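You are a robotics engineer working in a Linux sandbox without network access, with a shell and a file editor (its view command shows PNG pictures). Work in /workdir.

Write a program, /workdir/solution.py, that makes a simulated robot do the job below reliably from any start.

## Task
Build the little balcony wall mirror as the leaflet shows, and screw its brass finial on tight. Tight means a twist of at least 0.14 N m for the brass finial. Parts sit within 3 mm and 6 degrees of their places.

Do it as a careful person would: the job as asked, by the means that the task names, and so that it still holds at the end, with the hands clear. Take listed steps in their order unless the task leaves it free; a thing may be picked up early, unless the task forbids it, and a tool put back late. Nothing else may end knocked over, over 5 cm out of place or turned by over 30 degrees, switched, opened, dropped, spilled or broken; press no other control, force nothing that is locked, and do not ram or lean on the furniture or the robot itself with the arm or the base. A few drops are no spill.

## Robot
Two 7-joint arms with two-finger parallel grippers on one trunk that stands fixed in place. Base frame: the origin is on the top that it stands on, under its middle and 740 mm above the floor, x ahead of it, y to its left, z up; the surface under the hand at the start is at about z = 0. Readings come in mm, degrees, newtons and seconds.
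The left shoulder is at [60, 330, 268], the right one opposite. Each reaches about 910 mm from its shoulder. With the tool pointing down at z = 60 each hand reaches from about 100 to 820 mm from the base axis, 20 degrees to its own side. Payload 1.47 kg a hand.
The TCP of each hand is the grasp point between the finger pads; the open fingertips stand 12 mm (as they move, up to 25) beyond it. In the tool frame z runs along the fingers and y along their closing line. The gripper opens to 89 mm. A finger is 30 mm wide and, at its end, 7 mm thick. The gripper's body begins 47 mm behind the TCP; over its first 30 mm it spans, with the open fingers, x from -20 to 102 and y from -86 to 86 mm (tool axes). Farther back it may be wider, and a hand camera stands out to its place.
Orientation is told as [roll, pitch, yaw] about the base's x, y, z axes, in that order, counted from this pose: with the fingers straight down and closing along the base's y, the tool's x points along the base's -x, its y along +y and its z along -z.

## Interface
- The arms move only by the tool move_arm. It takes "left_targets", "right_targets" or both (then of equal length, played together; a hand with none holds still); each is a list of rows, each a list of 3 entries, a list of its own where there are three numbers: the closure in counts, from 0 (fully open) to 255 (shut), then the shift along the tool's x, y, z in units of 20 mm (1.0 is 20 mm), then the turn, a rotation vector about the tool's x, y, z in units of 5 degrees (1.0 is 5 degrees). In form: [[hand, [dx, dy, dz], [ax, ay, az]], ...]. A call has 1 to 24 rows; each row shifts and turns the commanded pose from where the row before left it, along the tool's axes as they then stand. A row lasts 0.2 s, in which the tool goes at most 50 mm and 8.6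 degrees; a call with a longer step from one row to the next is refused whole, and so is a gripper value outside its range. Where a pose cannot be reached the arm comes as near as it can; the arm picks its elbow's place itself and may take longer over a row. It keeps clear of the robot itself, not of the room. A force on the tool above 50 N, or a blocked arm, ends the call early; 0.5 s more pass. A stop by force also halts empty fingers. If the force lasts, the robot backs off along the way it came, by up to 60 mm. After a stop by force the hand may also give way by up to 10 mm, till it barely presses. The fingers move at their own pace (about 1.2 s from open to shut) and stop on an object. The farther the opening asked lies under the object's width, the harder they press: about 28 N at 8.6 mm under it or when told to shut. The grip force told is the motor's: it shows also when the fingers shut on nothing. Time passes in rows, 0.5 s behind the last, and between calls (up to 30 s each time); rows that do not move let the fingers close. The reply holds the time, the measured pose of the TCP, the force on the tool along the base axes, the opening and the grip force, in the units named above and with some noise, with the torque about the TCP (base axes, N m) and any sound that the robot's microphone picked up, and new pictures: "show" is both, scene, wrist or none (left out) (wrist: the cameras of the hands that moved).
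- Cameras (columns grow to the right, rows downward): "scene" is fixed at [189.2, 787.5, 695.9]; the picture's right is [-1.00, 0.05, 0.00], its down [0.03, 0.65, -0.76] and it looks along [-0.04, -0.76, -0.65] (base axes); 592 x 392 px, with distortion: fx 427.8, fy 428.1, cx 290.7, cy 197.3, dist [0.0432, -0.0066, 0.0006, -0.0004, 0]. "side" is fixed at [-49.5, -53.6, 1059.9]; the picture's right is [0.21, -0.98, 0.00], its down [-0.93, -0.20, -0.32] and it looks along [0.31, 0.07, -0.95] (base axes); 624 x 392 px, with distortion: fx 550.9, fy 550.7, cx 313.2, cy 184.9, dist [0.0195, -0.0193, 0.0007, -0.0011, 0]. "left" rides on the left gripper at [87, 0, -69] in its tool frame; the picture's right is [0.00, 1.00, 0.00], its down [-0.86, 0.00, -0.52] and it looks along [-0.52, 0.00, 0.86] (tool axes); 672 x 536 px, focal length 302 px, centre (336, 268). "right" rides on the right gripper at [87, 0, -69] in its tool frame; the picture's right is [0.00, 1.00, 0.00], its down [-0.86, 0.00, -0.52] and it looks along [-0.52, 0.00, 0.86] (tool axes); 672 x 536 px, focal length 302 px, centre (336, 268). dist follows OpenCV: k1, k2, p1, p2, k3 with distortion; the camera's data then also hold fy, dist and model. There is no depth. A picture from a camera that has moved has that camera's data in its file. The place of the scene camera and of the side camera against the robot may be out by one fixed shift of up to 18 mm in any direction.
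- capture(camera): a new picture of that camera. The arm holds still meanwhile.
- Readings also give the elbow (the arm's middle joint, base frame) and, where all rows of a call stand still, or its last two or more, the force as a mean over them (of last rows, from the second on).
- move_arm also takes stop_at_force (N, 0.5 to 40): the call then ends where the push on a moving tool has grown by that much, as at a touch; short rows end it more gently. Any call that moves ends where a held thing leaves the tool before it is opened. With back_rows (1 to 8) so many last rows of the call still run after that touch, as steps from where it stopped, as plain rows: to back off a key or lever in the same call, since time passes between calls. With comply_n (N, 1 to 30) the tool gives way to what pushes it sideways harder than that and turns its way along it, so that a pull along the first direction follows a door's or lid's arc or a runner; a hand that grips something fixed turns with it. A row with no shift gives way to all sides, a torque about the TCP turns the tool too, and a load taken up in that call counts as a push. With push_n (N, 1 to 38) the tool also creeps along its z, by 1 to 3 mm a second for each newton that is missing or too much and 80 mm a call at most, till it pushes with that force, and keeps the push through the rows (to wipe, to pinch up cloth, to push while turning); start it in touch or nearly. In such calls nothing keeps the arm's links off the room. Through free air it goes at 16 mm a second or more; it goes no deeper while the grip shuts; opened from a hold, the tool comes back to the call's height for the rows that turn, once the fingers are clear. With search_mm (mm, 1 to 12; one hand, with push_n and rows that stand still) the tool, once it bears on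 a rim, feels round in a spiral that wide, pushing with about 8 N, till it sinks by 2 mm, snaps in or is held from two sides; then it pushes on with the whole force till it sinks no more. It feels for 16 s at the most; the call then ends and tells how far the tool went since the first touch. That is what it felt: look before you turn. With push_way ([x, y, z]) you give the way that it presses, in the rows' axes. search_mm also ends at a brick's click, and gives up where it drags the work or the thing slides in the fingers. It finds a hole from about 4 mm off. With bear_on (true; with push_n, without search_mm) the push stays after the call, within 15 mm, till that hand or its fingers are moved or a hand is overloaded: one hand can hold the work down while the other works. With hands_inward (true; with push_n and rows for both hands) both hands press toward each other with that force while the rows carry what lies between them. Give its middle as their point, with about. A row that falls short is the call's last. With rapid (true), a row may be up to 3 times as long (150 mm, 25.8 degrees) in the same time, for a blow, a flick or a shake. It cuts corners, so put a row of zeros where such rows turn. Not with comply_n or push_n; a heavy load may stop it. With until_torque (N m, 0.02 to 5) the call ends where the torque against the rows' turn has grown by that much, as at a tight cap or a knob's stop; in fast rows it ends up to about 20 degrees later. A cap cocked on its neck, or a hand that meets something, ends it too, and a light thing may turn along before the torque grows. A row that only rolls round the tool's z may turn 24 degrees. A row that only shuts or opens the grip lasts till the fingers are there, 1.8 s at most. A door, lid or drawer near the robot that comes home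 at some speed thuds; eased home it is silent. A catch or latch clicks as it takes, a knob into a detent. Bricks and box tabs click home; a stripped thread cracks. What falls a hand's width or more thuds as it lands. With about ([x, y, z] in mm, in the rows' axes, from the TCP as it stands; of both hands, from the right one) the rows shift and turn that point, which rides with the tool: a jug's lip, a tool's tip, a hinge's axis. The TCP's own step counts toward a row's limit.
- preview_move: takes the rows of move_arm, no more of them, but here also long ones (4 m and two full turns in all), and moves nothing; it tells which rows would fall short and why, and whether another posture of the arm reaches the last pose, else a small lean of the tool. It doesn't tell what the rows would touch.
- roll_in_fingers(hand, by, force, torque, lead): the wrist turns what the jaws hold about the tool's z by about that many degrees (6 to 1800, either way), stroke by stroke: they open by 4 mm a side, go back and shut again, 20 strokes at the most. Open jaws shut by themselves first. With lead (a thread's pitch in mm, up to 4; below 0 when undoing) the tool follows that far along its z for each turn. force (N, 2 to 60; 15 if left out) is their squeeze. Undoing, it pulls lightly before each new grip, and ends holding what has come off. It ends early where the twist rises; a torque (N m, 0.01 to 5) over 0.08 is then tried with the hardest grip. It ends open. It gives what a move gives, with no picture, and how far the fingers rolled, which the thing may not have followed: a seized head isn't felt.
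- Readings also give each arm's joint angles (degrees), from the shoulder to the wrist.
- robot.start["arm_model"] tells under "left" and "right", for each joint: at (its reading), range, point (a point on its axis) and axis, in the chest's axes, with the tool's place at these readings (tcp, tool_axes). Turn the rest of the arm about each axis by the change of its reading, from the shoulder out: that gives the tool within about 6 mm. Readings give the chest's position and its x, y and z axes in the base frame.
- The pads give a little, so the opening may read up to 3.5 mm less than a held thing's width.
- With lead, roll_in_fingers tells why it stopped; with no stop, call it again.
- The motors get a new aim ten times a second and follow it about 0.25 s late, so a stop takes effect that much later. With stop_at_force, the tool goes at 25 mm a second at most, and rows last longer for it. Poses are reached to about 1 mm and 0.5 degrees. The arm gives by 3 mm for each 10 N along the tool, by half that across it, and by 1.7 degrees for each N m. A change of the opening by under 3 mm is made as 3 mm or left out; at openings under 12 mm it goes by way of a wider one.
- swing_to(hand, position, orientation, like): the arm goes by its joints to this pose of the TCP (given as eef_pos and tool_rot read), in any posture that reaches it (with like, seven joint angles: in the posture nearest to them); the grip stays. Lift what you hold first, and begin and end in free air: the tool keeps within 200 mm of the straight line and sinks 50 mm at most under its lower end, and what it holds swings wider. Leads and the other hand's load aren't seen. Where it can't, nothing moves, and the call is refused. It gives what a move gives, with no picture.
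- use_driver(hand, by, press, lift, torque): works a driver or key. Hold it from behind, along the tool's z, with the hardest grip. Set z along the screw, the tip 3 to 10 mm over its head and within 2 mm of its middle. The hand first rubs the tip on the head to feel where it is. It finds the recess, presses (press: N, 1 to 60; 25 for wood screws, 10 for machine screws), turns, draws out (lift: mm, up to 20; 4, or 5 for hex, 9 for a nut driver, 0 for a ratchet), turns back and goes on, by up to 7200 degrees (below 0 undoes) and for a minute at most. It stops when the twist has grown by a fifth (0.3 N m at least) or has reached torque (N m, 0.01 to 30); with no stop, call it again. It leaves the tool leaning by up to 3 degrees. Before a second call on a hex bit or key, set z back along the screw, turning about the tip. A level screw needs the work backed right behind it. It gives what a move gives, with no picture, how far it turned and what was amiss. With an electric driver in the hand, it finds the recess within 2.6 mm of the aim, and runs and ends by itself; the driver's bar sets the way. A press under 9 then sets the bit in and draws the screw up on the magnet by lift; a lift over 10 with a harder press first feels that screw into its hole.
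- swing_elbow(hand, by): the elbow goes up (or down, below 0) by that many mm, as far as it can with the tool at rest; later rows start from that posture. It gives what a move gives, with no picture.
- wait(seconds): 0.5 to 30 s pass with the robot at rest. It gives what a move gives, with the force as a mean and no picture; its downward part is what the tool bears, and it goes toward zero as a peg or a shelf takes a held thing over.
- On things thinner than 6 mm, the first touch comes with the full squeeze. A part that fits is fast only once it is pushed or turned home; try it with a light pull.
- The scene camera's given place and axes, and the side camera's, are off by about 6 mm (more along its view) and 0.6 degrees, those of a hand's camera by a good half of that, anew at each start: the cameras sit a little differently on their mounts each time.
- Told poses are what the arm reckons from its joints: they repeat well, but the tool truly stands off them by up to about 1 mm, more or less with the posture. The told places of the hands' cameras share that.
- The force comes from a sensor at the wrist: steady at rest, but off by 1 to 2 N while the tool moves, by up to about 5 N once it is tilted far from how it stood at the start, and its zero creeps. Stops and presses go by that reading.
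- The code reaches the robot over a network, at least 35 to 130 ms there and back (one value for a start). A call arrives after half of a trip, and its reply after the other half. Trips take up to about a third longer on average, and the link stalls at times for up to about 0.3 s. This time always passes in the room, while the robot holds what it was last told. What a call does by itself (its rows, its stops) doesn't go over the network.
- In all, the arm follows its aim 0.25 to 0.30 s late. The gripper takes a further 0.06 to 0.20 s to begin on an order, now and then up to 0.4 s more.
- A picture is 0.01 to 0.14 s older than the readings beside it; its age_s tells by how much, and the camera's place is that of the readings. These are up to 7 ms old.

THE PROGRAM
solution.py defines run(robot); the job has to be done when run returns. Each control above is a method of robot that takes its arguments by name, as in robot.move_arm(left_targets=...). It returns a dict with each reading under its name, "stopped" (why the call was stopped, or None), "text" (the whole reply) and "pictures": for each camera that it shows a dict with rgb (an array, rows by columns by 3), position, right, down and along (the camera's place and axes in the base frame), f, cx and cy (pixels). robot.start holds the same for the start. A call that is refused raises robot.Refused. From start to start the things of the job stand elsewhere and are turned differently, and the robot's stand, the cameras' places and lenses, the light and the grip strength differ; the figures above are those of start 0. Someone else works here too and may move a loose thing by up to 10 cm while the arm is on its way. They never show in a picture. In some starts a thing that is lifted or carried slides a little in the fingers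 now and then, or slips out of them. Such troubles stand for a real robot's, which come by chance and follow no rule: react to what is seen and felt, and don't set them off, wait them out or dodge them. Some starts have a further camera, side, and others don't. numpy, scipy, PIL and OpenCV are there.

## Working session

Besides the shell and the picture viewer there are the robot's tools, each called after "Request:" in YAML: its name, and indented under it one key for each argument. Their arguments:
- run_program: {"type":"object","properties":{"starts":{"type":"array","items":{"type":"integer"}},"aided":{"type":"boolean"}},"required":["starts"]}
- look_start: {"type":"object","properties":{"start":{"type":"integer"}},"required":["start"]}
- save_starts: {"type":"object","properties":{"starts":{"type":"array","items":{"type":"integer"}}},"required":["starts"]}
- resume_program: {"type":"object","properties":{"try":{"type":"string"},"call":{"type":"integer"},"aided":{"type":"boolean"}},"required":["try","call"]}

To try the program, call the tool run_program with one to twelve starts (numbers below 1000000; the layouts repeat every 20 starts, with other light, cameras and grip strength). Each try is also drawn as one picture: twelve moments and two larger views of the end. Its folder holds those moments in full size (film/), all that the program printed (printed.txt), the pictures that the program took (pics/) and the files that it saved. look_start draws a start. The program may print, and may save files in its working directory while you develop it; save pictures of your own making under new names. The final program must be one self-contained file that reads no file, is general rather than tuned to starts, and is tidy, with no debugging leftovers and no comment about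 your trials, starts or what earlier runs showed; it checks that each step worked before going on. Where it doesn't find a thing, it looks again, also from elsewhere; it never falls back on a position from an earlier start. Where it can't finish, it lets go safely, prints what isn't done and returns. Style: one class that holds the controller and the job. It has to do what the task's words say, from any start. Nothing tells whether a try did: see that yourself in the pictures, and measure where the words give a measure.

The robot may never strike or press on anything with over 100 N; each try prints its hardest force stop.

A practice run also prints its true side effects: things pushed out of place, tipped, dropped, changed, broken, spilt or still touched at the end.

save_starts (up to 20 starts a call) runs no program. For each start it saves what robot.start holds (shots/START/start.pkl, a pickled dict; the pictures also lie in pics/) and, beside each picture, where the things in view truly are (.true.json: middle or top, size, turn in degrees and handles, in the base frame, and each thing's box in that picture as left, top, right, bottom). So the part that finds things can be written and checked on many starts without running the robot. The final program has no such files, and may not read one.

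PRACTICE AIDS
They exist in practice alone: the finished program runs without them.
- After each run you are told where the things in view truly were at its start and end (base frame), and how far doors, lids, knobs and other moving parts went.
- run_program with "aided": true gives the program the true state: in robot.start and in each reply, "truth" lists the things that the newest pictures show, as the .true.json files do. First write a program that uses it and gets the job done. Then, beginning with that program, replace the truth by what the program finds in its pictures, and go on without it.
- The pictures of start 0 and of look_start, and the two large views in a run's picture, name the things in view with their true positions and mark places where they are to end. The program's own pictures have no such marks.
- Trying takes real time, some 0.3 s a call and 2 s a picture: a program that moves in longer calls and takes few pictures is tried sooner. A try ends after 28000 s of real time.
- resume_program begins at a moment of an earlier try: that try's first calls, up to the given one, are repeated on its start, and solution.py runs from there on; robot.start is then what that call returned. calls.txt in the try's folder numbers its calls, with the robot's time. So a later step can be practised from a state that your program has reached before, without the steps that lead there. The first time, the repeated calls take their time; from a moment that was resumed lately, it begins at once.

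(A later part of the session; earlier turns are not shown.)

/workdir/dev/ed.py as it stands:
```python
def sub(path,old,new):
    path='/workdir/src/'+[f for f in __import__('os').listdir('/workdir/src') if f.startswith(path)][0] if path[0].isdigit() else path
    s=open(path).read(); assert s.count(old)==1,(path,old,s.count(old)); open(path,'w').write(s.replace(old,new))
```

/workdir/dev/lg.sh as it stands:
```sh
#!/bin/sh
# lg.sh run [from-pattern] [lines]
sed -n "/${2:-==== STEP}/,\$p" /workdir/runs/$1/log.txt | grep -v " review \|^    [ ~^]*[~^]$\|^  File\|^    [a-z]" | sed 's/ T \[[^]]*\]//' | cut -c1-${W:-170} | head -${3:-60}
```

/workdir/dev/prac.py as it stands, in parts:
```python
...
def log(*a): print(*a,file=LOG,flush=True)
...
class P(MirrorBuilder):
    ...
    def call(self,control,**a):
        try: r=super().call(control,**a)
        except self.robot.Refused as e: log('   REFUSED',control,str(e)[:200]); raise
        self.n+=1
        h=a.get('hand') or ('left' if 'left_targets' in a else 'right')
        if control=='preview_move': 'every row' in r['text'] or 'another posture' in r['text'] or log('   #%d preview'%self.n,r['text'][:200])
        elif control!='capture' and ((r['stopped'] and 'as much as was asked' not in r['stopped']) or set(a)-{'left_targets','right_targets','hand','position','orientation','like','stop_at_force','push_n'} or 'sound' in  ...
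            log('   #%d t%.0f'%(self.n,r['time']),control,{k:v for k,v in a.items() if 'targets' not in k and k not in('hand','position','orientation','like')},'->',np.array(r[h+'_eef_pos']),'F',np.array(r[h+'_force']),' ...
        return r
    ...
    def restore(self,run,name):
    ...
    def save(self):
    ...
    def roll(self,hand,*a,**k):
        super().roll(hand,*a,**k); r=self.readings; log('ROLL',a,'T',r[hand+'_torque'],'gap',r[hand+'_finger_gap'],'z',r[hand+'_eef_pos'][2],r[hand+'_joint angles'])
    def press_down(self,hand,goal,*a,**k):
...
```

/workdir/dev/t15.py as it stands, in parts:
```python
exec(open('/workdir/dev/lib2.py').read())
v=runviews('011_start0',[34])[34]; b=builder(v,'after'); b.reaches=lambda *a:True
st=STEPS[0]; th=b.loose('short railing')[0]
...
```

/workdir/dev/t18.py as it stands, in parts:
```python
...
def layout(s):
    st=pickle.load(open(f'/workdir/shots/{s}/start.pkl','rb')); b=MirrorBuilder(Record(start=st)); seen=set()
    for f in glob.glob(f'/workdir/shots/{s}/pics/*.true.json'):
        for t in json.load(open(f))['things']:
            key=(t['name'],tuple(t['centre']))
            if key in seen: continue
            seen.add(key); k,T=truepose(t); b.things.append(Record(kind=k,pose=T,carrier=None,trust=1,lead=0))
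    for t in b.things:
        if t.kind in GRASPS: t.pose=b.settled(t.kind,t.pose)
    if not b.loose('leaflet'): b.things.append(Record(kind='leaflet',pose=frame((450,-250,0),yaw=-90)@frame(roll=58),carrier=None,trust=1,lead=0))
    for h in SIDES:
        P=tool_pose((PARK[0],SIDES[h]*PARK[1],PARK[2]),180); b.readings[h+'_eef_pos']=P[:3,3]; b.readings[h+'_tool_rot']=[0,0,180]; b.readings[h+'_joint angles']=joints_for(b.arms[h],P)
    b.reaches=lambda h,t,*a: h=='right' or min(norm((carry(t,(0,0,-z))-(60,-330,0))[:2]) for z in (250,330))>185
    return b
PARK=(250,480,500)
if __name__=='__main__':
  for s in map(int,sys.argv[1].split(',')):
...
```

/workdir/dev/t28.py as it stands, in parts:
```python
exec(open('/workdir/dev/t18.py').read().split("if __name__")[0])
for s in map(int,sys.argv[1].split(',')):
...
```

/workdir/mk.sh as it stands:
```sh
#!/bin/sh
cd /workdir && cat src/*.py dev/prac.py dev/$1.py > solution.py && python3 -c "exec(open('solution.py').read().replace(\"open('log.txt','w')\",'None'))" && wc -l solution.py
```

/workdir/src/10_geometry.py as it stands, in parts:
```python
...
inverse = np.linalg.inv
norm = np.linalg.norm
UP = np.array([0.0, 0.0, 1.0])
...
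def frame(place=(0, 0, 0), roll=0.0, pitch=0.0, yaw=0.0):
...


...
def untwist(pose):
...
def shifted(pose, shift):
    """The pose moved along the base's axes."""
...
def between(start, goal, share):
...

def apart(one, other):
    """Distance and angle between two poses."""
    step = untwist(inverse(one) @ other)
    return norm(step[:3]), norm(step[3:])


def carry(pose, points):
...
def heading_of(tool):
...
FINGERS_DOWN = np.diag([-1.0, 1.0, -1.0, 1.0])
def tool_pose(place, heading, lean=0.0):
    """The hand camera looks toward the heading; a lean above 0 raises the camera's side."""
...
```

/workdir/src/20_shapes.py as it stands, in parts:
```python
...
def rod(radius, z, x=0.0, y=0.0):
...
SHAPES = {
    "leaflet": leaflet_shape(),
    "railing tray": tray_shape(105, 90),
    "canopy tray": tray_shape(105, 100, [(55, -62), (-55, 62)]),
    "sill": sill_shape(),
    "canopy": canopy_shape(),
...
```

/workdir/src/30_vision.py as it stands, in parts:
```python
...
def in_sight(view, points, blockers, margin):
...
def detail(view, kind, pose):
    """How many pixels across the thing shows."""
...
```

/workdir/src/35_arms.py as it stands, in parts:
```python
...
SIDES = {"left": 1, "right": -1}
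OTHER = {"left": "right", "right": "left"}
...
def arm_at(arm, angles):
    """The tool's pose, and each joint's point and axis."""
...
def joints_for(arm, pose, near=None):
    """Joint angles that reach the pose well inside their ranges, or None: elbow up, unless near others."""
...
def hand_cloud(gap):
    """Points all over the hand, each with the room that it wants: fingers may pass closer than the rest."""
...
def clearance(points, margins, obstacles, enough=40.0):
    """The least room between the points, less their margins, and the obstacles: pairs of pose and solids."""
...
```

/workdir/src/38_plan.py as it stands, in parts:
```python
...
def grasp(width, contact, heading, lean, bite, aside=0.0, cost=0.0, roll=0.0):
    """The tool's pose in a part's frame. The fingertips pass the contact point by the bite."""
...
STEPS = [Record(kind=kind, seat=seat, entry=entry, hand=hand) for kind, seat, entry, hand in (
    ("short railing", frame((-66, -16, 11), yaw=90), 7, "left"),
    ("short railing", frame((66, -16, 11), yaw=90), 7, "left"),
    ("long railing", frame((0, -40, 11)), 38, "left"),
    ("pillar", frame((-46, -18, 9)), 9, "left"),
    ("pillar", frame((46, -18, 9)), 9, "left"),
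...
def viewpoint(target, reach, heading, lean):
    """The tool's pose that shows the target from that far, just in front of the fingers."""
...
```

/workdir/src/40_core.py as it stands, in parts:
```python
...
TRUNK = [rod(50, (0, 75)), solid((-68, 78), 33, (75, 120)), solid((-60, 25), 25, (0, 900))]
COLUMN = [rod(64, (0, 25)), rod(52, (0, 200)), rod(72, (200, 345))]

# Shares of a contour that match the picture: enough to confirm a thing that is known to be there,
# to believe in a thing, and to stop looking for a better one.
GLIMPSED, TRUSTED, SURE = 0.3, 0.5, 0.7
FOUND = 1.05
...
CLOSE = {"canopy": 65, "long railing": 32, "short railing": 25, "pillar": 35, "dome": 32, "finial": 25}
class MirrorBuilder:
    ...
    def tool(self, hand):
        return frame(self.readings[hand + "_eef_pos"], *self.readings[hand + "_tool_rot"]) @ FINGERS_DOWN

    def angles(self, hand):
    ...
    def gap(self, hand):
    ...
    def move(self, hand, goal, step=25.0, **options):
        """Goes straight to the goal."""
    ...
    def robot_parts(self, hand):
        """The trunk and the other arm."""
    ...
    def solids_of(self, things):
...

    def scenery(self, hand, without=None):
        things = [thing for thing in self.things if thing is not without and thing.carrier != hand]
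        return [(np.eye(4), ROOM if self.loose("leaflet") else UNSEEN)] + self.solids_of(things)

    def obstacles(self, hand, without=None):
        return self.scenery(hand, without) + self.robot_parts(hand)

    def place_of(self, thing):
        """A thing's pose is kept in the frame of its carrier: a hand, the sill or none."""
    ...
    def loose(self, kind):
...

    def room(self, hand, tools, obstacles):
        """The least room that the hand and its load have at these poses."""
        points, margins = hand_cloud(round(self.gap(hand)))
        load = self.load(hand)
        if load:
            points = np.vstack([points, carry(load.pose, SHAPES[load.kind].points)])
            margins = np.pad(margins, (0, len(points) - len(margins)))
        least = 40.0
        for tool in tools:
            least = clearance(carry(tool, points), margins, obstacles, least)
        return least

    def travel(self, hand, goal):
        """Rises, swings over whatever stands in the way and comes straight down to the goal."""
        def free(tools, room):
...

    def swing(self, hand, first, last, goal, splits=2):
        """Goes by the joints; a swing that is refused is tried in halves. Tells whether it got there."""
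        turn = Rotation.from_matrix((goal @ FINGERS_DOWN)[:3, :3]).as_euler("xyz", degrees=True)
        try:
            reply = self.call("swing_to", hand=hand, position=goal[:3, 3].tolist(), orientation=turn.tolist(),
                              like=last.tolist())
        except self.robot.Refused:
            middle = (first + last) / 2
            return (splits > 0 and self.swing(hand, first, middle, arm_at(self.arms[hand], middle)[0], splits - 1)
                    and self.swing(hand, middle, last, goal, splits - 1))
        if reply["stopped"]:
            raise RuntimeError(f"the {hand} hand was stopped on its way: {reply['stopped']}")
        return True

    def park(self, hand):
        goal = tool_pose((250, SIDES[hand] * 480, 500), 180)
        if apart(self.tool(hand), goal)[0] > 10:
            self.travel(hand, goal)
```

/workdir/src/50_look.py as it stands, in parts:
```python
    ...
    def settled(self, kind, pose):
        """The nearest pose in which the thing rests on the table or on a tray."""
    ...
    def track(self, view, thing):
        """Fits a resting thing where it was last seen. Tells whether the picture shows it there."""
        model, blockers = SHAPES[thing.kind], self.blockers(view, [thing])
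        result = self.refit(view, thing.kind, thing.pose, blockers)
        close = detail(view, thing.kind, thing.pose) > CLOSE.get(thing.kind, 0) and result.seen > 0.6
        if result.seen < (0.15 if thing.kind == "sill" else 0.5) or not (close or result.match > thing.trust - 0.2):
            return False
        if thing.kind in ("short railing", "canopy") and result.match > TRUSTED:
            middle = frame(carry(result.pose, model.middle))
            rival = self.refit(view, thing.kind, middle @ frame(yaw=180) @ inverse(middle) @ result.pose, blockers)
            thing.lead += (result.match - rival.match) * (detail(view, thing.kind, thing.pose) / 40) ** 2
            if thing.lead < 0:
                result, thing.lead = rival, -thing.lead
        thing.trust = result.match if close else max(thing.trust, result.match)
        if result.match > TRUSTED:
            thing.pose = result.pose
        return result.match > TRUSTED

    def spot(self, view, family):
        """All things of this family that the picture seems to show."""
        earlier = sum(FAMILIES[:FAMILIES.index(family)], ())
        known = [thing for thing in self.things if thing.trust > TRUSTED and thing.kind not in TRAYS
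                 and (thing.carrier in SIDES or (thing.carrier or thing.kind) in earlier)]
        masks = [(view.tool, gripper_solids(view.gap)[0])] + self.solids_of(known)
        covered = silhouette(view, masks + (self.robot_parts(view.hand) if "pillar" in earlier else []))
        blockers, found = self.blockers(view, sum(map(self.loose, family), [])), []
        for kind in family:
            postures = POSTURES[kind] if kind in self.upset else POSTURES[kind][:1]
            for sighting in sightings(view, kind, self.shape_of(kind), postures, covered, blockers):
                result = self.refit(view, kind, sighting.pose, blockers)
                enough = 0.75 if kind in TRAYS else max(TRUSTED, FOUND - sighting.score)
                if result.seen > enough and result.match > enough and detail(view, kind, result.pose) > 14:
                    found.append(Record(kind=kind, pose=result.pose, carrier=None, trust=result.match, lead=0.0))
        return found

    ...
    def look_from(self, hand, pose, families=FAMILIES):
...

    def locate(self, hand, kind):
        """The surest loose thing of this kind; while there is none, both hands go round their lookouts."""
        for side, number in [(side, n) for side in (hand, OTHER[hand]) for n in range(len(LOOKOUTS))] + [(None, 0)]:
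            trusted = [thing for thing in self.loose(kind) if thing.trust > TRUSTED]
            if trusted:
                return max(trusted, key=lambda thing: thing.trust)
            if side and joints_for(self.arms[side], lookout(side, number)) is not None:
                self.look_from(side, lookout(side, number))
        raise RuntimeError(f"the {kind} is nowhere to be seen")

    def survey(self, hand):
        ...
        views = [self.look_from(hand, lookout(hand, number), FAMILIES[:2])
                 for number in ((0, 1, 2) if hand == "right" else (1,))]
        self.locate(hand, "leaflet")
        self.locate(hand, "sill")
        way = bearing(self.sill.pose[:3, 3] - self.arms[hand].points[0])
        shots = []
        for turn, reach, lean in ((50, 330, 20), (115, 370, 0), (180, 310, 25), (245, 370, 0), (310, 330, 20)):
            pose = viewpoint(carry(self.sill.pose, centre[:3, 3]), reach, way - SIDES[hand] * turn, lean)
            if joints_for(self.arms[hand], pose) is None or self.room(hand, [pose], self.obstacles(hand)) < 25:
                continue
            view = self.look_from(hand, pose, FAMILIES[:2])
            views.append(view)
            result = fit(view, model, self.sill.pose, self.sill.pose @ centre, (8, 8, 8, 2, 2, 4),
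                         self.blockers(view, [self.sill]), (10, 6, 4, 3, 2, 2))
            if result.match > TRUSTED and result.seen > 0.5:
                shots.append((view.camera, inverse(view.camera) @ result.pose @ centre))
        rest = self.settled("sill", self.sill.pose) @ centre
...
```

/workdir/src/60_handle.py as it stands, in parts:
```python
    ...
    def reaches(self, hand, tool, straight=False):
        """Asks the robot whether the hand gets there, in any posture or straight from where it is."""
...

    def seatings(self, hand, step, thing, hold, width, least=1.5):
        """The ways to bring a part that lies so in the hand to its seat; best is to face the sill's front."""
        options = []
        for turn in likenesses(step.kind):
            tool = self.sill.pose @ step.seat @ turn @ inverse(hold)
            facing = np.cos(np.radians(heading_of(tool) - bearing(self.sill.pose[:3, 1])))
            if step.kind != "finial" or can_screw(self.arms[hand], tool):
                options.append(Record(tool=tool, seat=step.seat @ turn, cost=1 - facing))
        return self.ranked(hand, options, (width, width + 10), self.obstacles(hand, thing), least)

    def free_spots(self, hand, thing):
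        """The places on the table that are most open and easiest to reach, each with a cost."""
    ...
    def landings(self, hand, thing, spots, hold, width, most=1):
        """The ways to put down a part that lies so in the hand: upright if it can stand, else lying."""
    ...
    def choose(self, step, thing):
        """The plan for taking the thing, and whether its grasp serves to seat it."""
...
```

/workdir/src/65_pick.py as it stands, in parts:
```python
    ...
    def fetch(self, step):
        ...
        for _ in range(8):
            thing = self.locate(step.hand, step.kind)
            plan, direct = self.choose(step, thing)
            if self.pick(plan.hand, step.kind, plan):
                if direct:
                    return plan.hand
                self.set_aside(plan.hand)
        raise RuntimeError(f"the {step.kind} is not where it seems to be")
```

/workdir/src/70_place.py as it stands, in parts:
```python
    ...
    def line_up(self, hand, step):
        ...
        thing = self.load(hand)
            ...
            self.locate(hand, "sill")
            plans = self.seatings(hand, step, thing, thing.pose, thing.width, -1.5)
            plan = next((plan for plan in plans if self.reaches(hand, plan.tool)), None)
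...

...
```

```bash
cd /workdir && W=260 dev/lg.sh 025_start0 "STEP finial" 14; grep -A12 Traceback runs/025_start0/log.txt | grep "line" ; tail -n 6 runs/025_start0/calls.txt; echo; W=260 dev/lg.sh 025_start7 "STEP dome" 14; echo; W=260 dev/lg.sh 025_start16 "STEP short" 14;  grep -A12 Traceback runs/025_start16/log.txt | grep "line"
```

```text
==== STEP finial
plan right seat finial [ 106.6 -178.8   -0.1] y4.0 t0.2 0.9s 0 previews None
   #287 preview left hand would fall short: row 1 (row 1: the arm would meet the other arm; short by 32.0 mm and 2.0 degrees; no clear posture reaches the last pose from here; it does with the tool turned by [-10.0, 
   #288 preview left hand would fall short: row 1 (row 1: the arm would meet the robot's body; short by 70.0 mm and 12.0 degrees; no clear posture reaches the last pose from here; it does with the tool turned by [-11
   #289 preview left hand would fall short: row 1 (row 1: the arm would meet the other arm; short by 30.0 mm and 2.0 degrees; no clear posture reaches the last pose from here; it does with the tool turned by [-10.0, 
   #290 preview left hand would fall short: row 1 (row 1: the arm would meet the other arm; short by 32.0 mm and 1.0 degrees; no clear posture reaches the last pose from here; it does with the tool turned by [-7.0, -
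   #291 preview left hand would fall short: row 1 (row 1: the arm would meet the robot's body; short by 104.0 mm and 19.0 degrees; no clear posture reaches the last pose from here; it does with the tool turned by [-1
   #292 preview left hand would fall short: row 1 (row 1: the arm would meet the other arm; short by 32.0 mm and 2.0 degrees; no clear posture reaches the last pose from here; it does with the tool turned by [-3.0, -
   #293 preview left hand would fall short: row 1 (row 1: the arm would meet the other arm; short by 32.0 mm and 1.0 degrees; no clear posture reaches the last pose from here; it does with the tool turned by [-3.0, -
   #294 preview left hand would fall short: row 1 (row 1: the arm would meet the other arm; short by 32.0 mm and 6.0 degrees; no clear posture reaches the last pose from here; it does with the tool turned by [-8.0, 1
   #295 preview left hand would fall short: row 1 (row 1: the arm would meet the other arm; short by 32.0 mm and 0.0 degrees; no clear posture reaches the last pose from here; it does with the tool turned by [-3.0, -
   #296 preview left hand would fall short: row 1 (row 1: the arm would meet the robot's body; short by 139.0 mm and 28.0 degrees; no clear posture reaches the last pose from here; it does with the tool turned by [-1
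   #297 preview left hand would fall short: row 1 (row 1: the arm would meet the other arm; short by 30.0 mm and 3.0 degrees; no clear posture reaches the last pose from here; it does with the tool turned by [-7.0, -
   #298 preview left hand would fall short: row 1 (row 1: the arm would meet the other arm; short by 31.0 mm and 6.0 degrees; no clear posture reaches the last pose from here; it does with the tool turned by [-5.0, 1
  File "solution.py", line 1553, in run
  File "solution.py", line 1468, in add
  File "solution.py", line 1314, in fetch
  File "solution.py", line 1268, in pick
  File "solution.py", line 968, in travel
436 480.5 s swing_to
437 485.6 s move_arm
438 488.4 s swing_to
439 489.5 s swing_to
440 495.8 s move_arm
441 496.7 s move_arm

==== STEP dome
plan right seat dome [  37.6 -147.2    0.1] y-15.0 t0.1 30.7s 2 previews cost 10.3 tool [  40.8 -152.8   28.6] hd -240 lean 10 local [-6.5  0.  28.5]
Traceback (most recent call last):
RuntimeError: the right hand finds no free way


==== STEP short railing
plan left seat short railing [286.1 144.4   4.8] y-96.5 t0.1 0.4s 2 previews cost 3.9 tool [288.9 169.4  50.4] hd -96 lean -0 local [-25.    0.   45.7]
#44 hold short railing m0.89 s1.00 [-0.1, -0.36, -0.24, -0.23, 0.08, 0.25, -0.04] gap 6.0
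   REFUSED swing_to it found no way there; nothing moved
   REFUSED swing_to it found no way there; nothing moved
   REFUSED swing_to it found no way there; nothing moved
   REFUSED swing_to it found no way there; nothing moved
   REFUSED swing_to it found no way there; nothing moved
   REFUSED swing_to it found no way there; nothing moved
   REFUSED swing_to it found no way there; nothing moved
   REFUSED swing_to it found no way there; nothing moved
   REFUSED swing_to it found no way there; nothing moved
   REFUSED swing_to it found no way there; nothing moved
   REFUSED swing_to it found no way there; nothing moved
  File "solution.py", line 1553, in run
  File "solution.py", line 1476, in add
  File "solution.py", line 1408, in insert
    seat, thing = self.line_up(hand, step), self.load(hand)
  File "solution.py", line 1373, in line_up
```

```bash
cd /workdir && sed -n '/STEP short/,$p' runs/025_start16/log.txt | grep -v REFUSED | cut -c1-200 | tail -22 | grep -v "^    [ ~^]*$"; tail -n 32 runs/025_start16/calls.txt | awk '{printf "%s:%s:%s ", $1,$2,$4}'; echo; sed -n '/STEP dome/,$p' runs/025_start7/log.txt | grep "line " ; tail -n 4 runs/025_start7/calls.txt;  sed -n '/STEP finial/,$p' runs/025_start0/log.txt | grep -v "^   #.*preview" | cut -c1-200 | head
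```

```text
#37 review left 0.1s: leal:1.00 rait:1.00(e5,0) cant:1.00 sils:0.88 canc:0.98 lonr:0.87 shor:0.98 shor:0.99 pilp:0.80 pilp:0.83 domd:0.93 finf:0.86(e12,0)
#44 hold short railing m0.89 s1.00 [-0.1, -0.36, -0.24, -0.23, 0.08, 0.25, -0.04] gap 6.0
Traceback (most recent call last):
  File "solution.py", line 1553, in run
    b.stash(i); log('==== STEP',s.kind); b.add(s)
  File "solution.py", line 1476, in add
    self.insert(hand, step)
  File "solution.py", line 1408, in insert
    seat, thing = self.line_up(hand, step), self.load(hand)
  File "solution.py", line 1373, in line_up
    self.travel(hand, shifted(plan.tool, ahead + UP * (step.entry + 70)))
  File "solution.py", line 970, in travel
    return self.move(hand, goal) if height > goal[2, 3] else None
  File "solution.py", line 892, in move
    raise RuntimeError(f"the {hand} hand was stopped on its way: {self.readings['stopped']}")
RuntimeError: the left hand was stopped on its way: None

32:66.3:move_arm 33:72.4:swing_to 34:72.5:capture 35:72.9:preview_move 36:74.3:move_arm 37:74.4:capture 38:74.7:preview_move 39:75.5:move_arm 40:77.5:move_arm 41:78.9:move_arm 42:80.3:move_arm 43:81.2:move_arm 44:81.3:capture 45:81.5:preview_move 46:83.6:move_arm 47:86.3:swing_to 48:88.2:swing_to 49:93.5:move_arm 50:96.1:swing_to 51:97.8:swing_to 52:103.2:move_arm 53:105.8:swing_to 54:107.5:swing_to 55:112.7:move_arm 56:115.3:swing_to 57:117.0:swing_to 58:122.3:move_arm 59:124.9:swing_to 60:126.6:swing_to 61:131.9:move_arm 62:136.1:swing_to 63:136.9:move_arm 
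  File "solution.py", line 1553, in run
  File "solution.py", line 1468, in add
  File "solution.py", line 1314, in fetch
  File "solution.py", line 1268, in pick
  File "solution.py", line 971, in travel
242 307.5 s capture
243 337.6 s preview_move
244 337.7 s preview_move
245 338.5 s move_arm
==== STEP finial
plan right seat finial [ 106.6 -178.8   -0.1] y4.0 t0.2 0.9s 0 previews None
plan left seat finial [ 106.6 -178.8   -0.1] y4.0 t0.2 1.3s 21 previews None
plan right land finial [ 106.6 -178.8   -0.1] y4.0 t0.2 10.6s 2 previews cost 17.1 tool [ 108.8 -182.1   30.3] hd -56 lean -15 local [ 4.1  0.  30.3]
plan left land finial [ 106.6 -178.8   -0.1] y4.0 t0.2 10.3s 74 previews cost 14.6 tool [ 103.1 -181.    30.3] hd 34 lean 15 local [-4.1  0.  30.3]
   REFUSED swing_to it found no way there; nothing moved
#386 review left 0.1s: leal:1.00 rait:0.96 cant:0.89(e3,1) sils:0.77 finf:0.77(e11,0)
#389 review left 0.9s: leal:1.00 rait:0.96 cant:0.89(e3,1) sils:0.77 finf:0.81
plan right seat finial [ 115.7 -172.5    9.2] y-150.9 t89.9 0.2s 1 previews None
plan left seat finial [ 115.7 -172.5    9.2] y-150.9 t89.9 0.0s 0 previews None
```

View /workdir/runs/025_start16/film.png

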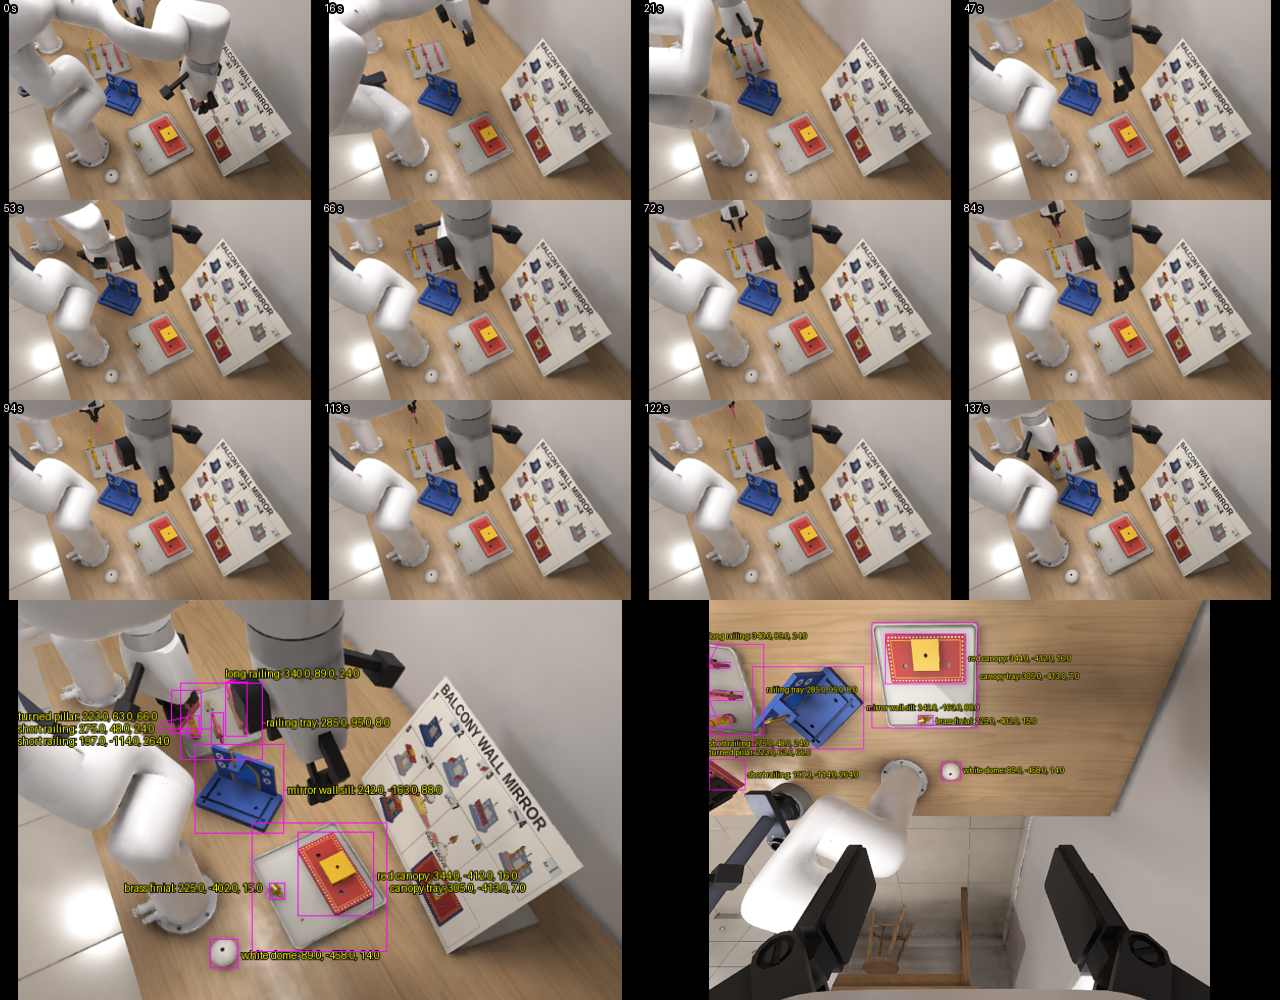

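```bash
cd /workdir && cat > dev/run_x.py <<'E'
def run(robot):
    b=P(robot); b.restore('025_start16','0')
    def ok(hand,tool):
        step = untwist(inverse(b.tool(hand)) @ tool)
        t=robot.preview_move(**{hand+'_targets':[[b.closures[hand], (step[:3] / 20).tolist(), (step[3:] / 5).tolist()]]})['text']
        return 'Y' if 'every row is in reach' in t else 'y' if 'another posture of the arm reaches' in t else 'n:'+t[t.index('row 1:')+6:].split(';')[0].split()[-1]
    def limit(hand,f,lo=60,hi=260):
        for _ in range(5):
            d=(lo+hi)/2
            if ok(hand,f(d))[0]!='n': hi=d
            else: lo=d
        return round(hi)
    def at(way,d,z): return np.array([60+d*np.cos(np.radians(way)),-330+d*np.sin(np.radians(way)),z])
    try:
        t=b.tool('left'); log(t[:3,3],heading_of(t),b.angles('left'))
        for park in ((250,-480,500),(400,-560,480),(-100,-600,480)):
            b.travel('right',tool_pose(park,180 if park[0]>0 else 90)); log(park,b.angles('right'),b.readings['right_elbow'])
            log([ok('left',shifted(t,UP*(z-t[2,3]))) for z in (50,100,150,200,250,300,350)])
            log([limit('left',lambda d:tool_pose(at(way,d,z),way+180)) for way in (20,60,90) for z in (28,140)])
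    except Exception: log(traceback.format_exc()); print(traceback.format_exc()[-100:])
    b.save()
E
./mk.sh run_x
```

```text
1567 solution.py
```

Request:
resume_program:
  try: "025_start16"
  call: 63
  aided: true

```text
start 16: the program ran to its end; ended at 144 s after 77 calls; force stops 0; side effects: jh side1 is still touched; picture: runs/026_start16/film.png
truly, at the start (base frame, mm): mirror wall sill middle [242.0, -163.0, 88.0], turned -52.0 degrees; short railing middle [286.0, 144.0, 24.0], turned -97.0 degrees; short railing middle [275.0, 48.0, 24.0], turned -97.0 degrees; long railing middle [340.0, 89.0, 24.0], turned -97.0 degrees; turned pillar middle [232.0, 142.0, 66.0], turned -97.0 degrees; turned pillar middle [223.0, 63.0, 66.0], turned -97.0 degrees; red canopy middle [344.0, -412.0, 16.0], turned -89.0 degrees; white dome middle [89.0, -458.0, 14.0], turned 5.0 degrees; brass finial middle [225.0, -402.0, 15.0], turned -74.0 degrees; balcony mirror leaflet middle [576.0, -456.0, 133.0], turned -99.0 degrees; canopy tray middle [305.0, -413.0, 7.0], turned -89.0 degrees; railing tray middle [285.0, 95.0, 8.0], turned -97.0 degrees
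truly, at the end (base frame, mm): mirror wall sill middle [242.0, -163.0, 88.0], turned -52.0 degrees; short railing middle [197.0, -113.0, 264.0], turned 39.0 degrees; short railing middle [275.0, 48.0, 24.0], turned -97.0 degrees; long railing middle [340.0, 89.0, 24.0], turned -97.0 degrees; turned pillar middle [232.0, 142.0, 66.0], turned -97.0 degrees; turned pillar middle [223.0, 63.0, 66.0], turned -97.0 degrees; red canopy middle [344.0, -412.0, 16.0], turned -89.0 degrees; white dome middle [89.0, -458.0, 14.0], turned 5.0 degrees; brass finial middle [225.0, -402.0, 15.0], turned -74.0 degrees; railing tray middle [285.0, 95.0, 8.0], turned -97.0 degrees; canopy tray middle [305.0, -413.0, 7.0], turned -89.0 degrees; balcony mirror leaflet middle [576.0, -456.0, 133.0], turned -99.0 degrees
e RuntimeError(f"the {hand} hand finds no free way")
RuntimeError: the right hand finds no free way
```

```bash
cd /workdir && cut -c1-200 runs/026_start16/log.txt | head -30
```

```text
   #30 t137 wait {'seconds': 0.5} -> [ 250.1 -479.8  499.9] F [ 0.1 -0.1  0.3] gap 88.8 | None | 
[ 177.3 -128.9  292.3] 38.59930186688149 [ 64.2  -1.1  11.4 107.6  -0.1  73.4 -65.7]
(250, -480, 500) [-34.1 -33.7  -2.  100.5  -1.3 113.1 -36.4] [-39.9, -265.1, 540.9]
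['y', 'y', 'y', 'n:arm', 'n:arm', 'Y', 'Y']
[166, 166, 179, 198, 172, 191]
(400, -560, 480) [-32.6  -5.6  -1.3  80.9  -0.1 104.9 -33.9] [78.8, -344.0, 564.9]
['y', 'y', 'y', 'n:arm', 'n:arm', 'Y', 'Y']
[166, 166, 179, 198, 148, 172]
Traceback (most recent call last):
  File "solution.py", line 1563, in run
    b.travel('right',tool_pose(park,180 if park[0]>0 else 90)); log(park,b.angles('right'),b.readings['right_elbow'])
    ~~~~~~~~^^^^^^^^^^^^^^^^^^^^^^^^^^^^^^^^^^^^^^^^^^^^^^^^^^
  File "solution.py", line 971, in travel
    raise RuntimeError(f"the {hand} hand finds no free way")
RuntimeError: the right hand finds no free way
```

```bash
cd /workdir && cat > /tmp/e6.py <<'E'
exec(open('/workdir/dev/ed.py').read())
s=open('/workdir/src/40_core.py').read()
a=s.index('    def room(self'); b=s.index('    def swing(self')
s=s[:a]+'''    def free(self, hand, tools, room, robot_room=3.0):
        """Whether the hand and its load have that room from the scenery, and from the robot, at all these poses."""
        points, margins = hand_cloud(round(self.gap(hand)))
        load = self.load(hand)
        if load:
            points = np.vstack([points, carry(load.pose, SHAPES[load.kind].points)])
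            margins = np.pad(margins, (0, len(points) - len(margins)))
        demands = ((self.scenery(hand), room), (self.robot_parts(hand), robot_room))
        return all(clearance(carry(tool, points), margins, obstacles, least + 1) > least
                   for first in (2, 0, 1, 3) for tool in tools[first::4] for obstacles, least in demands)

    def gates(self, hand, pose, height, angles=None):
        """Poses at that height or more, right over this one or farther from the robot, with a free line to it."""
        arm, found = self.arms[hand], []
        for ahead in (0, 60, 120, 180):
            gate = shifted(pose, (ahead, 0, max(0, height - pose[2, 3])))
            joints = joints_for(arm, gate, angles)
            if joints is not None and joints_for(arm, pose, joints) is not None:
                if self.free(hand, line(pose, gate)[1:], 10 if ahead else -20, -3):
                    found.append(Record(pose=gate, joints=joints))
            if len(found) == 2:
                break
        return found

    def route(self, hand, goal, lowest):
        """The lowest height at which the arm can swing over all that is in the way, and the swing's two ends."""
        start = self.tool(hand)
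        for height in range(max(lowest, int(min(start[2, 3], goal[2, 3]))), 560, 25):
            ends = self.gates(hand, start, height, self.angles(hand)), self.gates(hand, goal, height)
            for first, last in itertools.product(*ends):
                way = np.linspace(first.joints, last.joints, int(np.abs(last.joints - first.joints).max() / 4) + 8)
                if self.free(hand, [arm_at(self.arms[hand], angles)[0] for angles in way], 20):
                    return height, first, last
        raise RuntimeError(f"the {hand} hand finds no free way")

    def travel(self, hand, goal):
        """Goes straight to a goal nearby; else rises, swings across and comes down."""
        length, angle = apart(self.tool(hand), goal)
        if length < 150 and angle < 35 and joints_for(self.arms[hand], goal, self.angles(hand)) is not None:
            if self.free(hand, line(self.tool(hand), goal), 10):
                return self.move(hand, goal)
        height = -50
        for _ in range(4):
            height, first, last = self.route(hand, goal, height + 50)
            if apart(self.tool(hand), first.pose)[0] > 2:
                self.move(hand, first.pose)
            if self.swing(hand, self.angles(hand), last.joints, last.pose):
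                return self.move(hand, goal) if apart(last.pose, goal)[0] > 2 else None
        raise RuntimeError(f"the {hand} arm refuses every way")

'''+s[b:]
open('/workdir/src/40_core.py','w').write(s)
sub('10','''def apart(one, other):''','''def line(start, goal):
    """Poses about every 20 mm along the straight way."""
    return [between(start, goal, share) for share in np.linspace(0, 1, int(apart(start, goal)[0] / 20) + 4)]


def apart(one, other):''')
sub('40','tool_pose((250, SIDES[hand] * 480, 500), 180)','tool_pose((400, SIDES[hand] * 560, 480), 180)')
sub('40','''COLUMN = [rod(64, (0, 25)), rod(52, (0, 200)), rod(72, (200, 345))]
''','''COLUMN = [rod(64, (0, 25)), rod(52, (0, 200)), rod(72, (200, 345))]

# The robot keeps each arm this far from the other one's shoulder.
BERTH = [rod(122, (205, 330)), rod(100, (170, 365))]
''')
sub('40','''    def scenery(self''','''    def keep_outs(self, hand):
        return self.robot_parts(hand) + [(frame(self.arms[OTHER[hand]].points[0] * (1, 1, 0)), BERTH)]

    def scenery(self''')
sub('40','return self.scenery(hand, without) + self.robot_parts(hand)','return self.scenery(hand, without) + self.keep_outs(hand)')
sub('40','(self.robot_parts(hand), robot_room)','(self.keep_outs(hand), robot_room)')
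sub('50','self.room(hand, [pose], self.obstacles(hand)) < 25:','not self.free(hand, [pose], 25, 15):')
sub('50','''    def locate(self''','''    def inspect(self, hand, thing, reach=250):
        """Looks at the thing from near by, with whichever hand can. Yields a picture from each side in turn."""
        for turn, lean, side in itertools.product((0, 45, -45, 90, -90, 180), (-25, 0, 25), (hand, OTHER[hand])):
            middle = carry(self.place_of(thing), SHAPES[thing.kind].middle)
            pose = viewpoint(middle, reach, 180 + turn, lean)
            view = Record(camera=pose @ self.mounts[side])
            others = [other for other in self.things if other is not thing and not other.carrier == thing.carrier == "sill"]
            if (not self.load(side) and joints_for(self.arms[side], pose) is not None and self.free(side, [pose], 25, 15)
                    and in_sight(view, middle[None] + 10 * UP, self.solids_of(others) + self.robot_parts(side), 3.0)[0]):
                self.park(OTHER[side])
                if self.reaches(side, pose):
                    yield self.look_from(side, pose)

    def locate(self''')
sub('50','''            thing.pose = result.pose
        return''','''            thing.pose, thing.close = result.pose, close
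        return''')
sub('50','trust=result.match, lead=0.0))','trust=result.match, lead=0.0,\n                                        close=detail(view, kind, result.pose) > CLOSE.get(kind, 0)))')
sub('65','''            thing = self.locate(step.hand, step.kind)
''','''            thing = self.locate(step.hand, step.kind)
            if step.kind in self.upset and not thing.close:
                next(self.inspect(step.hand, thing), None)
                thing = self.locate(step.hand, step.kind)
''')
sub('60','def seatings(self, hand, step, thing, hold, width, least=1.5):','def seatings(self, hand, step, thing, hold, width, most=3, least=1.5):')
sub('60','''self.obstacles(hand, thing), least)

    def free_spots''','''self.obstacles(hand, thing), least, most)

    def free_spots''')
sub('70','thing.pose, thing.width, -1.5)','thing.pose, thing.width, 24, -1.5)')
sub('dev/t18.py','PARK=(250,480,500)','PARK=(400,560,480)')
sub('dev/t18.py','trust=1,lead=0))\n    for t','trust=1,lead=0,close=True))\n    for t')
sub('dev/t18.py',"b.reaches=lambda h,t,*a: h=='right' or min(norm((carry(t,(0,0,-z))-(60,-330,0))[:2]) for z in (250,330))>185","b.reaches=lambda *a:True")
sub('dev/prac.py',"'every row' in r['text'] or 'another posture' in r['text'] or log('   #%d preview'%self.n,r['text'][:200])","'every row' in r['text'] or 'another posture' in r['text'] or log('   #%d preview'%self.n,h,r['text'].split('row 1:')[-1][:80])")
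sub('dev/prac.py',"elif control!='capture' and ((r['stopped']","elif control!='capture' and ('short' in r['text'] or (r['stopped']")
E
python3 /tmp/e6.py
cat > dev/t30.py <<'E'
# offline: plan + route for all steps
exec(open('/workdir/dev/t18.py').read().split("if __name__")[0])
def put(b,h,P,j=None):
    j=joints_for(b.arms[h],P) if j is None else j
    b.readings[h+'_eef_pos']=P[:3,3]; b.readings[h+'_tool_rot']=Rotation.from_matrix((P@FINGERS_DOWN)[:3,:3]).as_euler('xyz',degrees=True); b.readings[h+'_joint angles']=j
def go(b,h,G):
    t0=time.time()
    try: z,f,l=b.route(h,G,0)
    except RuntimeError: put(b,h,G); return 'NOWAY'
    a=f.pose[0,3]-b.tool(h)[0,3]; put(b,h,G,joints_for(b.arms[h],G,l.joints))
    return ('(%d+%.0f+%.0f)'%(z,a,l.pose[0,3]-G[0,3]) if a>1 or l.pose[0,3]-G[0,3]>1 or z>330 else '')+('!%.0fs'%(time.time()-t0) if time.time()-t0>5 else '')
for s in map(int,sys.argv[1].split(',')):
    b=layout(s); out=[]; T0=time.time(); notes=[]
    def park(h):
        P=tool_pose((PARK[0],SIDES[h]*PARK[1],PARK[2]),180)
        if apart(b.tool(h),P)[0]>10: r=go(b,h,P); 'NOWAY' in r and notes.append('parkNOWAY')
    b.park=park
    for i,st in enumerate(STEPS):
        th=b.loose(st.kind)[0]; o=''
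        for rep in range(3):
            try: p,direct=b.choose(st,th); h=p.hand
            except RuntimeError as e: o+='FAIL'; break
            park(OTHER[h]); b.readings[h+'_finger_gap']=p.grasp.width+16
            o+='%s%s%.0f'%(h[0],'' if direct else '*',p.cost)+go(b,h,shifted(p.tool,UP*110))
            hold=inverse(p.grasp.tool); th.carrier=h; old=th.pose; th.pose=hold; b.readings[h+'_finger_gap']=p.grasp.width; put(b,h,shifted(p.tool,UP*75),joints_for(b.arms[h],shifted(p.tool,UP*75),b.angles(h)))
            L=(b.seatings(h,st,th,hold,p.grasp.width,24,-1.5) if direct else b.landings(h,th,b.free_spots(h,th),hold,p.grasp.width,20))[0]
            o+='>'+go(b,h,shifted(L.tool,UP*(st.entry+70 if direct else 80)))+' '
            if direct: break
            th.carrier=None; th.pose=b.settled(th.kind,L.tool@hold)
        out.append(o); th.carrier='sill'; th.pose=st.seat
    print(s,'|'.join(out),notes,'%.0fs'%(time.time()-T0),flush=True)
E
(timeout 550 python3 dev/t30.py 7,0,1,2,3,4,5,6,8,9 > /tmp/a.txt 2>&1 & timeout 550 python3 dev/t30.py 16,10,11,12,13,14,15,17,18,19 > /tmp/b.txt 2>&1; wait); cat /tmp/a.txt /tmp/b.txt
```

```text
7 l4>(125+0+60) |l6(133+60+0)>(125+0+60) |l5>(125+0+60) |l2(164+60+0)>(194+0+60) |l2(200+60+0)>(194+0+60) |r2>(114+0+60) |r10>(103+60+0) |r*30(143+0+60)>(108+60+0) r*18> r9>  [] 47s
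0 l5>(125+0+60) |l6>(125+0+60) |l6> |l2(164+60+0)> |l2> |r2>(114+0+60) |r6> |r*28> r*15> r8>  [] 31s
1 l4> |l5(133+60+0)>(125+0+60) |l5> |l3(164+60+0)>(194+0+60) |l3(200+60+0)>(194+0+60) |r1> |r18> |r*25> r*15> r8>  [] 39s
2 l5>(120+0+60) |l5>(120+0+60) |l6>(120+0+60) |l2(164+60+0)>(189+0+60) |l4(200+60+0)> |r2> |r13(139+0+60)>(104+60+0) |l*22>(106+0+60) l*14> r9NOWAY>  [] 39s
3 l4> |l5> |l5(133+60+0)> |l2> |l2>(219+60+60) |r3>(114+0+60) |r14> |l*15NOWAY> r8>  [] 40s
4 l5> |l7> |l5> |l4>(194+60+0) |l2>(269+0+60) |r2>(114+0+60) |r13> |l9>  [] 33s
5 l5> |l12>NOWAY |l6NOWAY>(125+0+60) |l3(164+60+0)> |l3> |r2> |r13> |l8>  [] 42s
6 l5> |l7> |l6> |l2(164+60+0)> |l3> |r2> |r6>(107+0+60) |l*15>(204+60+0) r7NOWAY>  [] 33s
8 l7>(199+60+0) |r*8>(199+0+60) l6> |l6> |l6> |l4>(269+60+60) |r2> |r11> |r*28>(107+60+0) r*15> r7>  [] 63s
9 l4> |l5(208+60+60)>(125+0+120) |l5>(175+0+60) |l2(189+60+0)>(269+0+60) |l2>(194+0+60) |r2>(114+0+60) |FAIL|l*25>(132+60+60) l*13> r8NOWAY>  [] 73s
16 l6> |r*6> l4(355+0+0)> |l5> |l2(164+60+0)> |l1>(269+0+60) |r3>(114+0+60) |r15> |r*30>(109+0+60) r*15> r8>  [] 55s
10 l4>(125+0+60) |l6>(125+0+60) |l5> |l2(164+60+0)> |l2> |r2>(114+0+60) |r6> |l*24> l*12> r8>  [] 36s
11 l5> |l8> |l6> |l2(164+60+0)> |l3> |r2> |r6> |l*24>(133+0+60) l*16> r7NOWAY>  [] 44s
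12 l5> |l5(158+60+0)>(120+0+60) |l6>(119+0+60) |l4(163+60+0)>(189+60+60) |l4>(189+0+60) |r2> |r10(138+0+60)>(128+60+0) |l*20> l8>  [] 42s
13 l5>(125+0+60) |l5>(125+0+60) |l5>(125+0+60) |l2(164+60+0)>(194+0+60) |l3(200+60+0)> |r2> |r6> |l*17(141+0+60)>NOWAY r8NOWAY>  ['parkNOWAY'] 36s
14 l4>(120+0+180) |r*8NOWAY> l7> |l5> |l3(164+60+0)>(189+0+60) |l4> |r1> |r10> |l*25>(106+0+60) l*14> l7>  [] 61s
15 l5>(175+0+60) |l6>(125+0+60) |l5>(125+0+60) |l4(164+60+0)>(194+0+60) |l2(200+60+0)>(194+0+60) |r2> |r16> |r*26> l*14(164+60+0)> r9>  [] 40s
17 l4>(125+0+60) |l5>(125+0+60) |l6>(125+0+60) |l2(164+60+0)>(194+0+60) |l2(200+60+0)> |r2> |r13> |r*30> r*16> r9>  [] 38s
18 l4>(125+0+60) |l5>(125+0+60) |l5> |l2(164+60+0)> |l2> |r3> |r12> |r*16> r8>  [] 29s
19 l4>(125+0+60) |l5>(125+0+60) |l5> |l2(164+60+0)> |l2> |r2>(114+0+60) |r12> |r*28> r*15>NOWAY r8NOWAY>  [] 47s
```

```bash
cd /workdir && cat > /tmp/e7.py <<'E'
exec(open('/workdir/dev/ed.py').read())
s=open('/workdir/src/40_core.py').read()
a=s.index('    def gates(self'); b=s.index('    def travel(self')
s=s[:a]+'''    def gate(self, hand, pose, angles, height, ahead):
        """The pose raised to that height and moved away from the robot, if the line to it is free."""
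        arm, gate = self.arms[hand], shifted(pose, (ahead, 0, max(0, height - pose[2, 3])))
        joints = joints_for(arm, gate, angles)
        if joints is not None and joints_for(arm, pose, joints) is not None:
            if self.free(hand, line(pose, gate)[1:], 10 if ahead else -20, -3):
                return Record(pose=gate, joints=joints)
        return None

    def route(self, hand, goal, lowest):
        """The lowest height at which the arm can swing over all that is in the way, and the swing's two ends."""
        start = self.tool(hand)
        leave = functools.lru_cache(None)(functools.partial(self.gate, hand, start, self.angles(hand)))
        arrive = functools.lru_cache(None)(functools.partial(self.gate, hand, goal, None))
        heights, aheads = range(max(lowest, int(min(start[2, 3], goal[2, 3]))), 600, 25), (0, 60, 130)
        for height, out, back in sorted(itertools.product(heights, aheads, aheads), key=lambda way: np.dot(way, (1, 3, 3))):
            first, last = leave(height, out), arrive(height, back)
            if first and last:
                way = np.linspace(first.joints, last.joints, int(np.abs(last.joints - first.joints).max() / 4) + 8)
                if self.free(hand, [arm_at(self.arms[hand], angles)[0] for angles in way], 20):
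                    return height, first, last
        raise RuntimeError(f"the {hand} hand finds no free way")

'''+s[b:]
open('/workdir/src/40_core.py','w').write(s)
sub('dev/t30.py',"except RuntimeError: put(b,h,G); return 'NOWAY'","""except RuntimeError:
        why=[]
        for z in (200,300,400,500):
            f,l=b.gate(h,b.tool(h),b.angles(h),z,0),b.gate(h,G,None,z,0)
            if not(f and l): why.append((z,bool(f),bool(l),joints_for(b.arms[h],shifted(G,UP*max(0,z-G[2,3]))) is not None)); continue
            T=[arm_at(b.arms[h],a)[0] for a in np.linspace(f.joints,l.joints,40)]; pts,m=hand_cloud(round(b.gap(h)))
            cl=[min(clearance(carry(t,pts),m,[o]) for t in T) for o in b.obstacles(h)]; why.append((z,int(np.argmin(cl)),len(cl),round(min(cl))))
        print('   NOWAY',h,b.tool(h)[:3,3],b.angles(h),G[:3,3],round(heading_of(G)),joints_for(b.arms[h],G),why)
        put(b,h,G); return 'NOWAY'""")
E
python3 /tmp/e7.py
(timeout 550 python3 dev/t30.py 2,3,5,9 > /tmp/a.txt 2>&1 & timeout 550 python3 dev/t30.py 13,14,19,6 > /tmp/b.txt 2>&1; wait); cat /tmp/a.txt /tmp/b.txt
```

```text
   NOWAY right [ 400. -560.  480.] [-34.  -6.  -0.  81.  -0. 105. -34.] [440. 260. 137.] -255 [ 57.  57.  -0.  46.  -0.  77. 132.] [(200, True, False, False), (300, True, False, False), (400, True, False, False), (500, True, False, False)]
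2 l5> |l5> |l6> |l2> |l4> |r2> |r13(139+0+60)>(104+60+0) |l*22> l*14> r9NOWAY>  [] 41s
   NOWAY left [400. 560. 480.] [-34.  -6.  -0.  81.  -0. 105. -34.] [ 260. -359.  145.] 31 [  46.   62.   25.   57.   41.   71. -107.] [(200, 0, 20, -4), (300, 0, 20, 12), (400, True, False, False), (500, True, False, False)]
3 l4> |l5> |l5> |l2> |l2> |r3> |r14> |l*15NOWAY> r8>  [] 37s
   NOWAY left [277. 288. 124.] [ -3. -47. -10. 175.  22.  56.  73.] [199. 122. 132.] -85 None [(200, True, False, True), (300, True, False, True), (400, True, False, True), (500, True, False, True)]
   NOWAY left [199. 122. 132.] nan [337. 289. 160.] -265 [ 11. -31.   4. 157.  -9.  58. -66.] [(200, False, True, True), (300, False, True, True), (400, False, True, True), (500, False, True, True)]
5 l5> |l12>NOWAY |l6NOWAY> |l3> |l3> |r2> |r13> |l8>  [] 42s
   NOWAY right [ 400. -560.  480.] [-34.  -6.  -0.  81.   0. 105. -34.] [420. 180. 137.] 90 [ 55.  35.   0.  84.  -0.  62. 145.] [(200, 0, 20, 7), (300, 0, 20, 18), (400, True, False, False), (500, True, False, False)]
9 l4> |l5> |l5> |l2> |l2> |r2> |FAIL|l*25> l*13> r8NOWAY>  [] 75s
   NOWAY left [ 129. -155.  107.] [ 82.  13.   0. 122.  -0.  45. -83.] [509. 196. 110.] 60 [ -13.   37.    9.  100.   42.   88. -143.] [(200, 18, 19, 8), (300, 0, 19, 10), (400, 0, 19, 10), (500, 0, 19, 10)]
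   NOWAY left [509. 196. 110.] [ -13.   37.    9.  100.   42.   88. -143.] [400. 560. 480.] -180 [-34.  -6.   0.  81.  -0. 105. -34.] [(200, 0, 20, 11), (300, 0, 20, 11), (400, 0, 20, 11), (500, 0, 20, 11)]
   NOWAY right [ 400. -560.  480.] [-34.  -6.  -0.  81.   0. 105. -34.] [500. 180. 137.] 90 [ 49.  47.   0.  64.   0.  70. 139.] [(200, 0, 20, -23), (300, True, False, False), (400, True, False, False), (500, True, False, False)]
13 l5> |l5> |l5> |l2> |l3> |r2> |r6> |l*17>NOWAY r8NOWAY>  ['parkNOWAY'] 42s
   NOWAY right [ 400. -560.  480.] [-34.  -6.  -0.  81.  -0. 105. -34.] [317. 371. 154.] -76 [ 61.  47.   8.  69.  13.  45. -46.] [(200, 0, 19, -20), (300, 0, 19, -12), (400, True, False, False), (500, True, False, False)]
14 l4> |r*8NOWAY> l7> |l5> |l3> |l4> |r1> |r10> |l*25> l*14> l7>  [] 60s
   NOWAY right [ 380. -541.  107.] [-33.  -5.  -0. 145.   0.  40.  27.] [ 399. -540.  110.] 0 [ -9.  44. -14.  86. -13. 109. 158.] [(200, 0, 19, 12), (300, 0, 19, 12), (400, 0, 19, 12), (500, True, False, False)]
   NOWAY right [ 399. -540.  110.] [ -9.  44. -14.  86. -13. 109. 158.] [ 380. -540.  137.] 15 [-33.  -9.  -0. 143.   0.  46. 132.] [(200, 0, 20, 12), (300, 0, 20, 12), (400, 0, 20, 12), (500, False, True, True)]
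19 l4> |l5> |l5> |l2> |l2> |r2> |r12> |r*28> r*15>NOWAY r8NOWAY>  [] 52s
   NOWAY right [ 400. -560.  480.] [-34.  -6.   0.  81.  -0. 105. -34.] [420. 220. 137.] -255 [ 57.  42.   0.  71.  -0.  67. 132.] [(200, 0, 20, -15), (300, 0, 20, -10), (400, True, False, False), (500, True, False, False)]
6 l5> |l7> |l6> |l2> |l3> |r2> |r6> |l*15> r7NOWAY>  [] 31s
```

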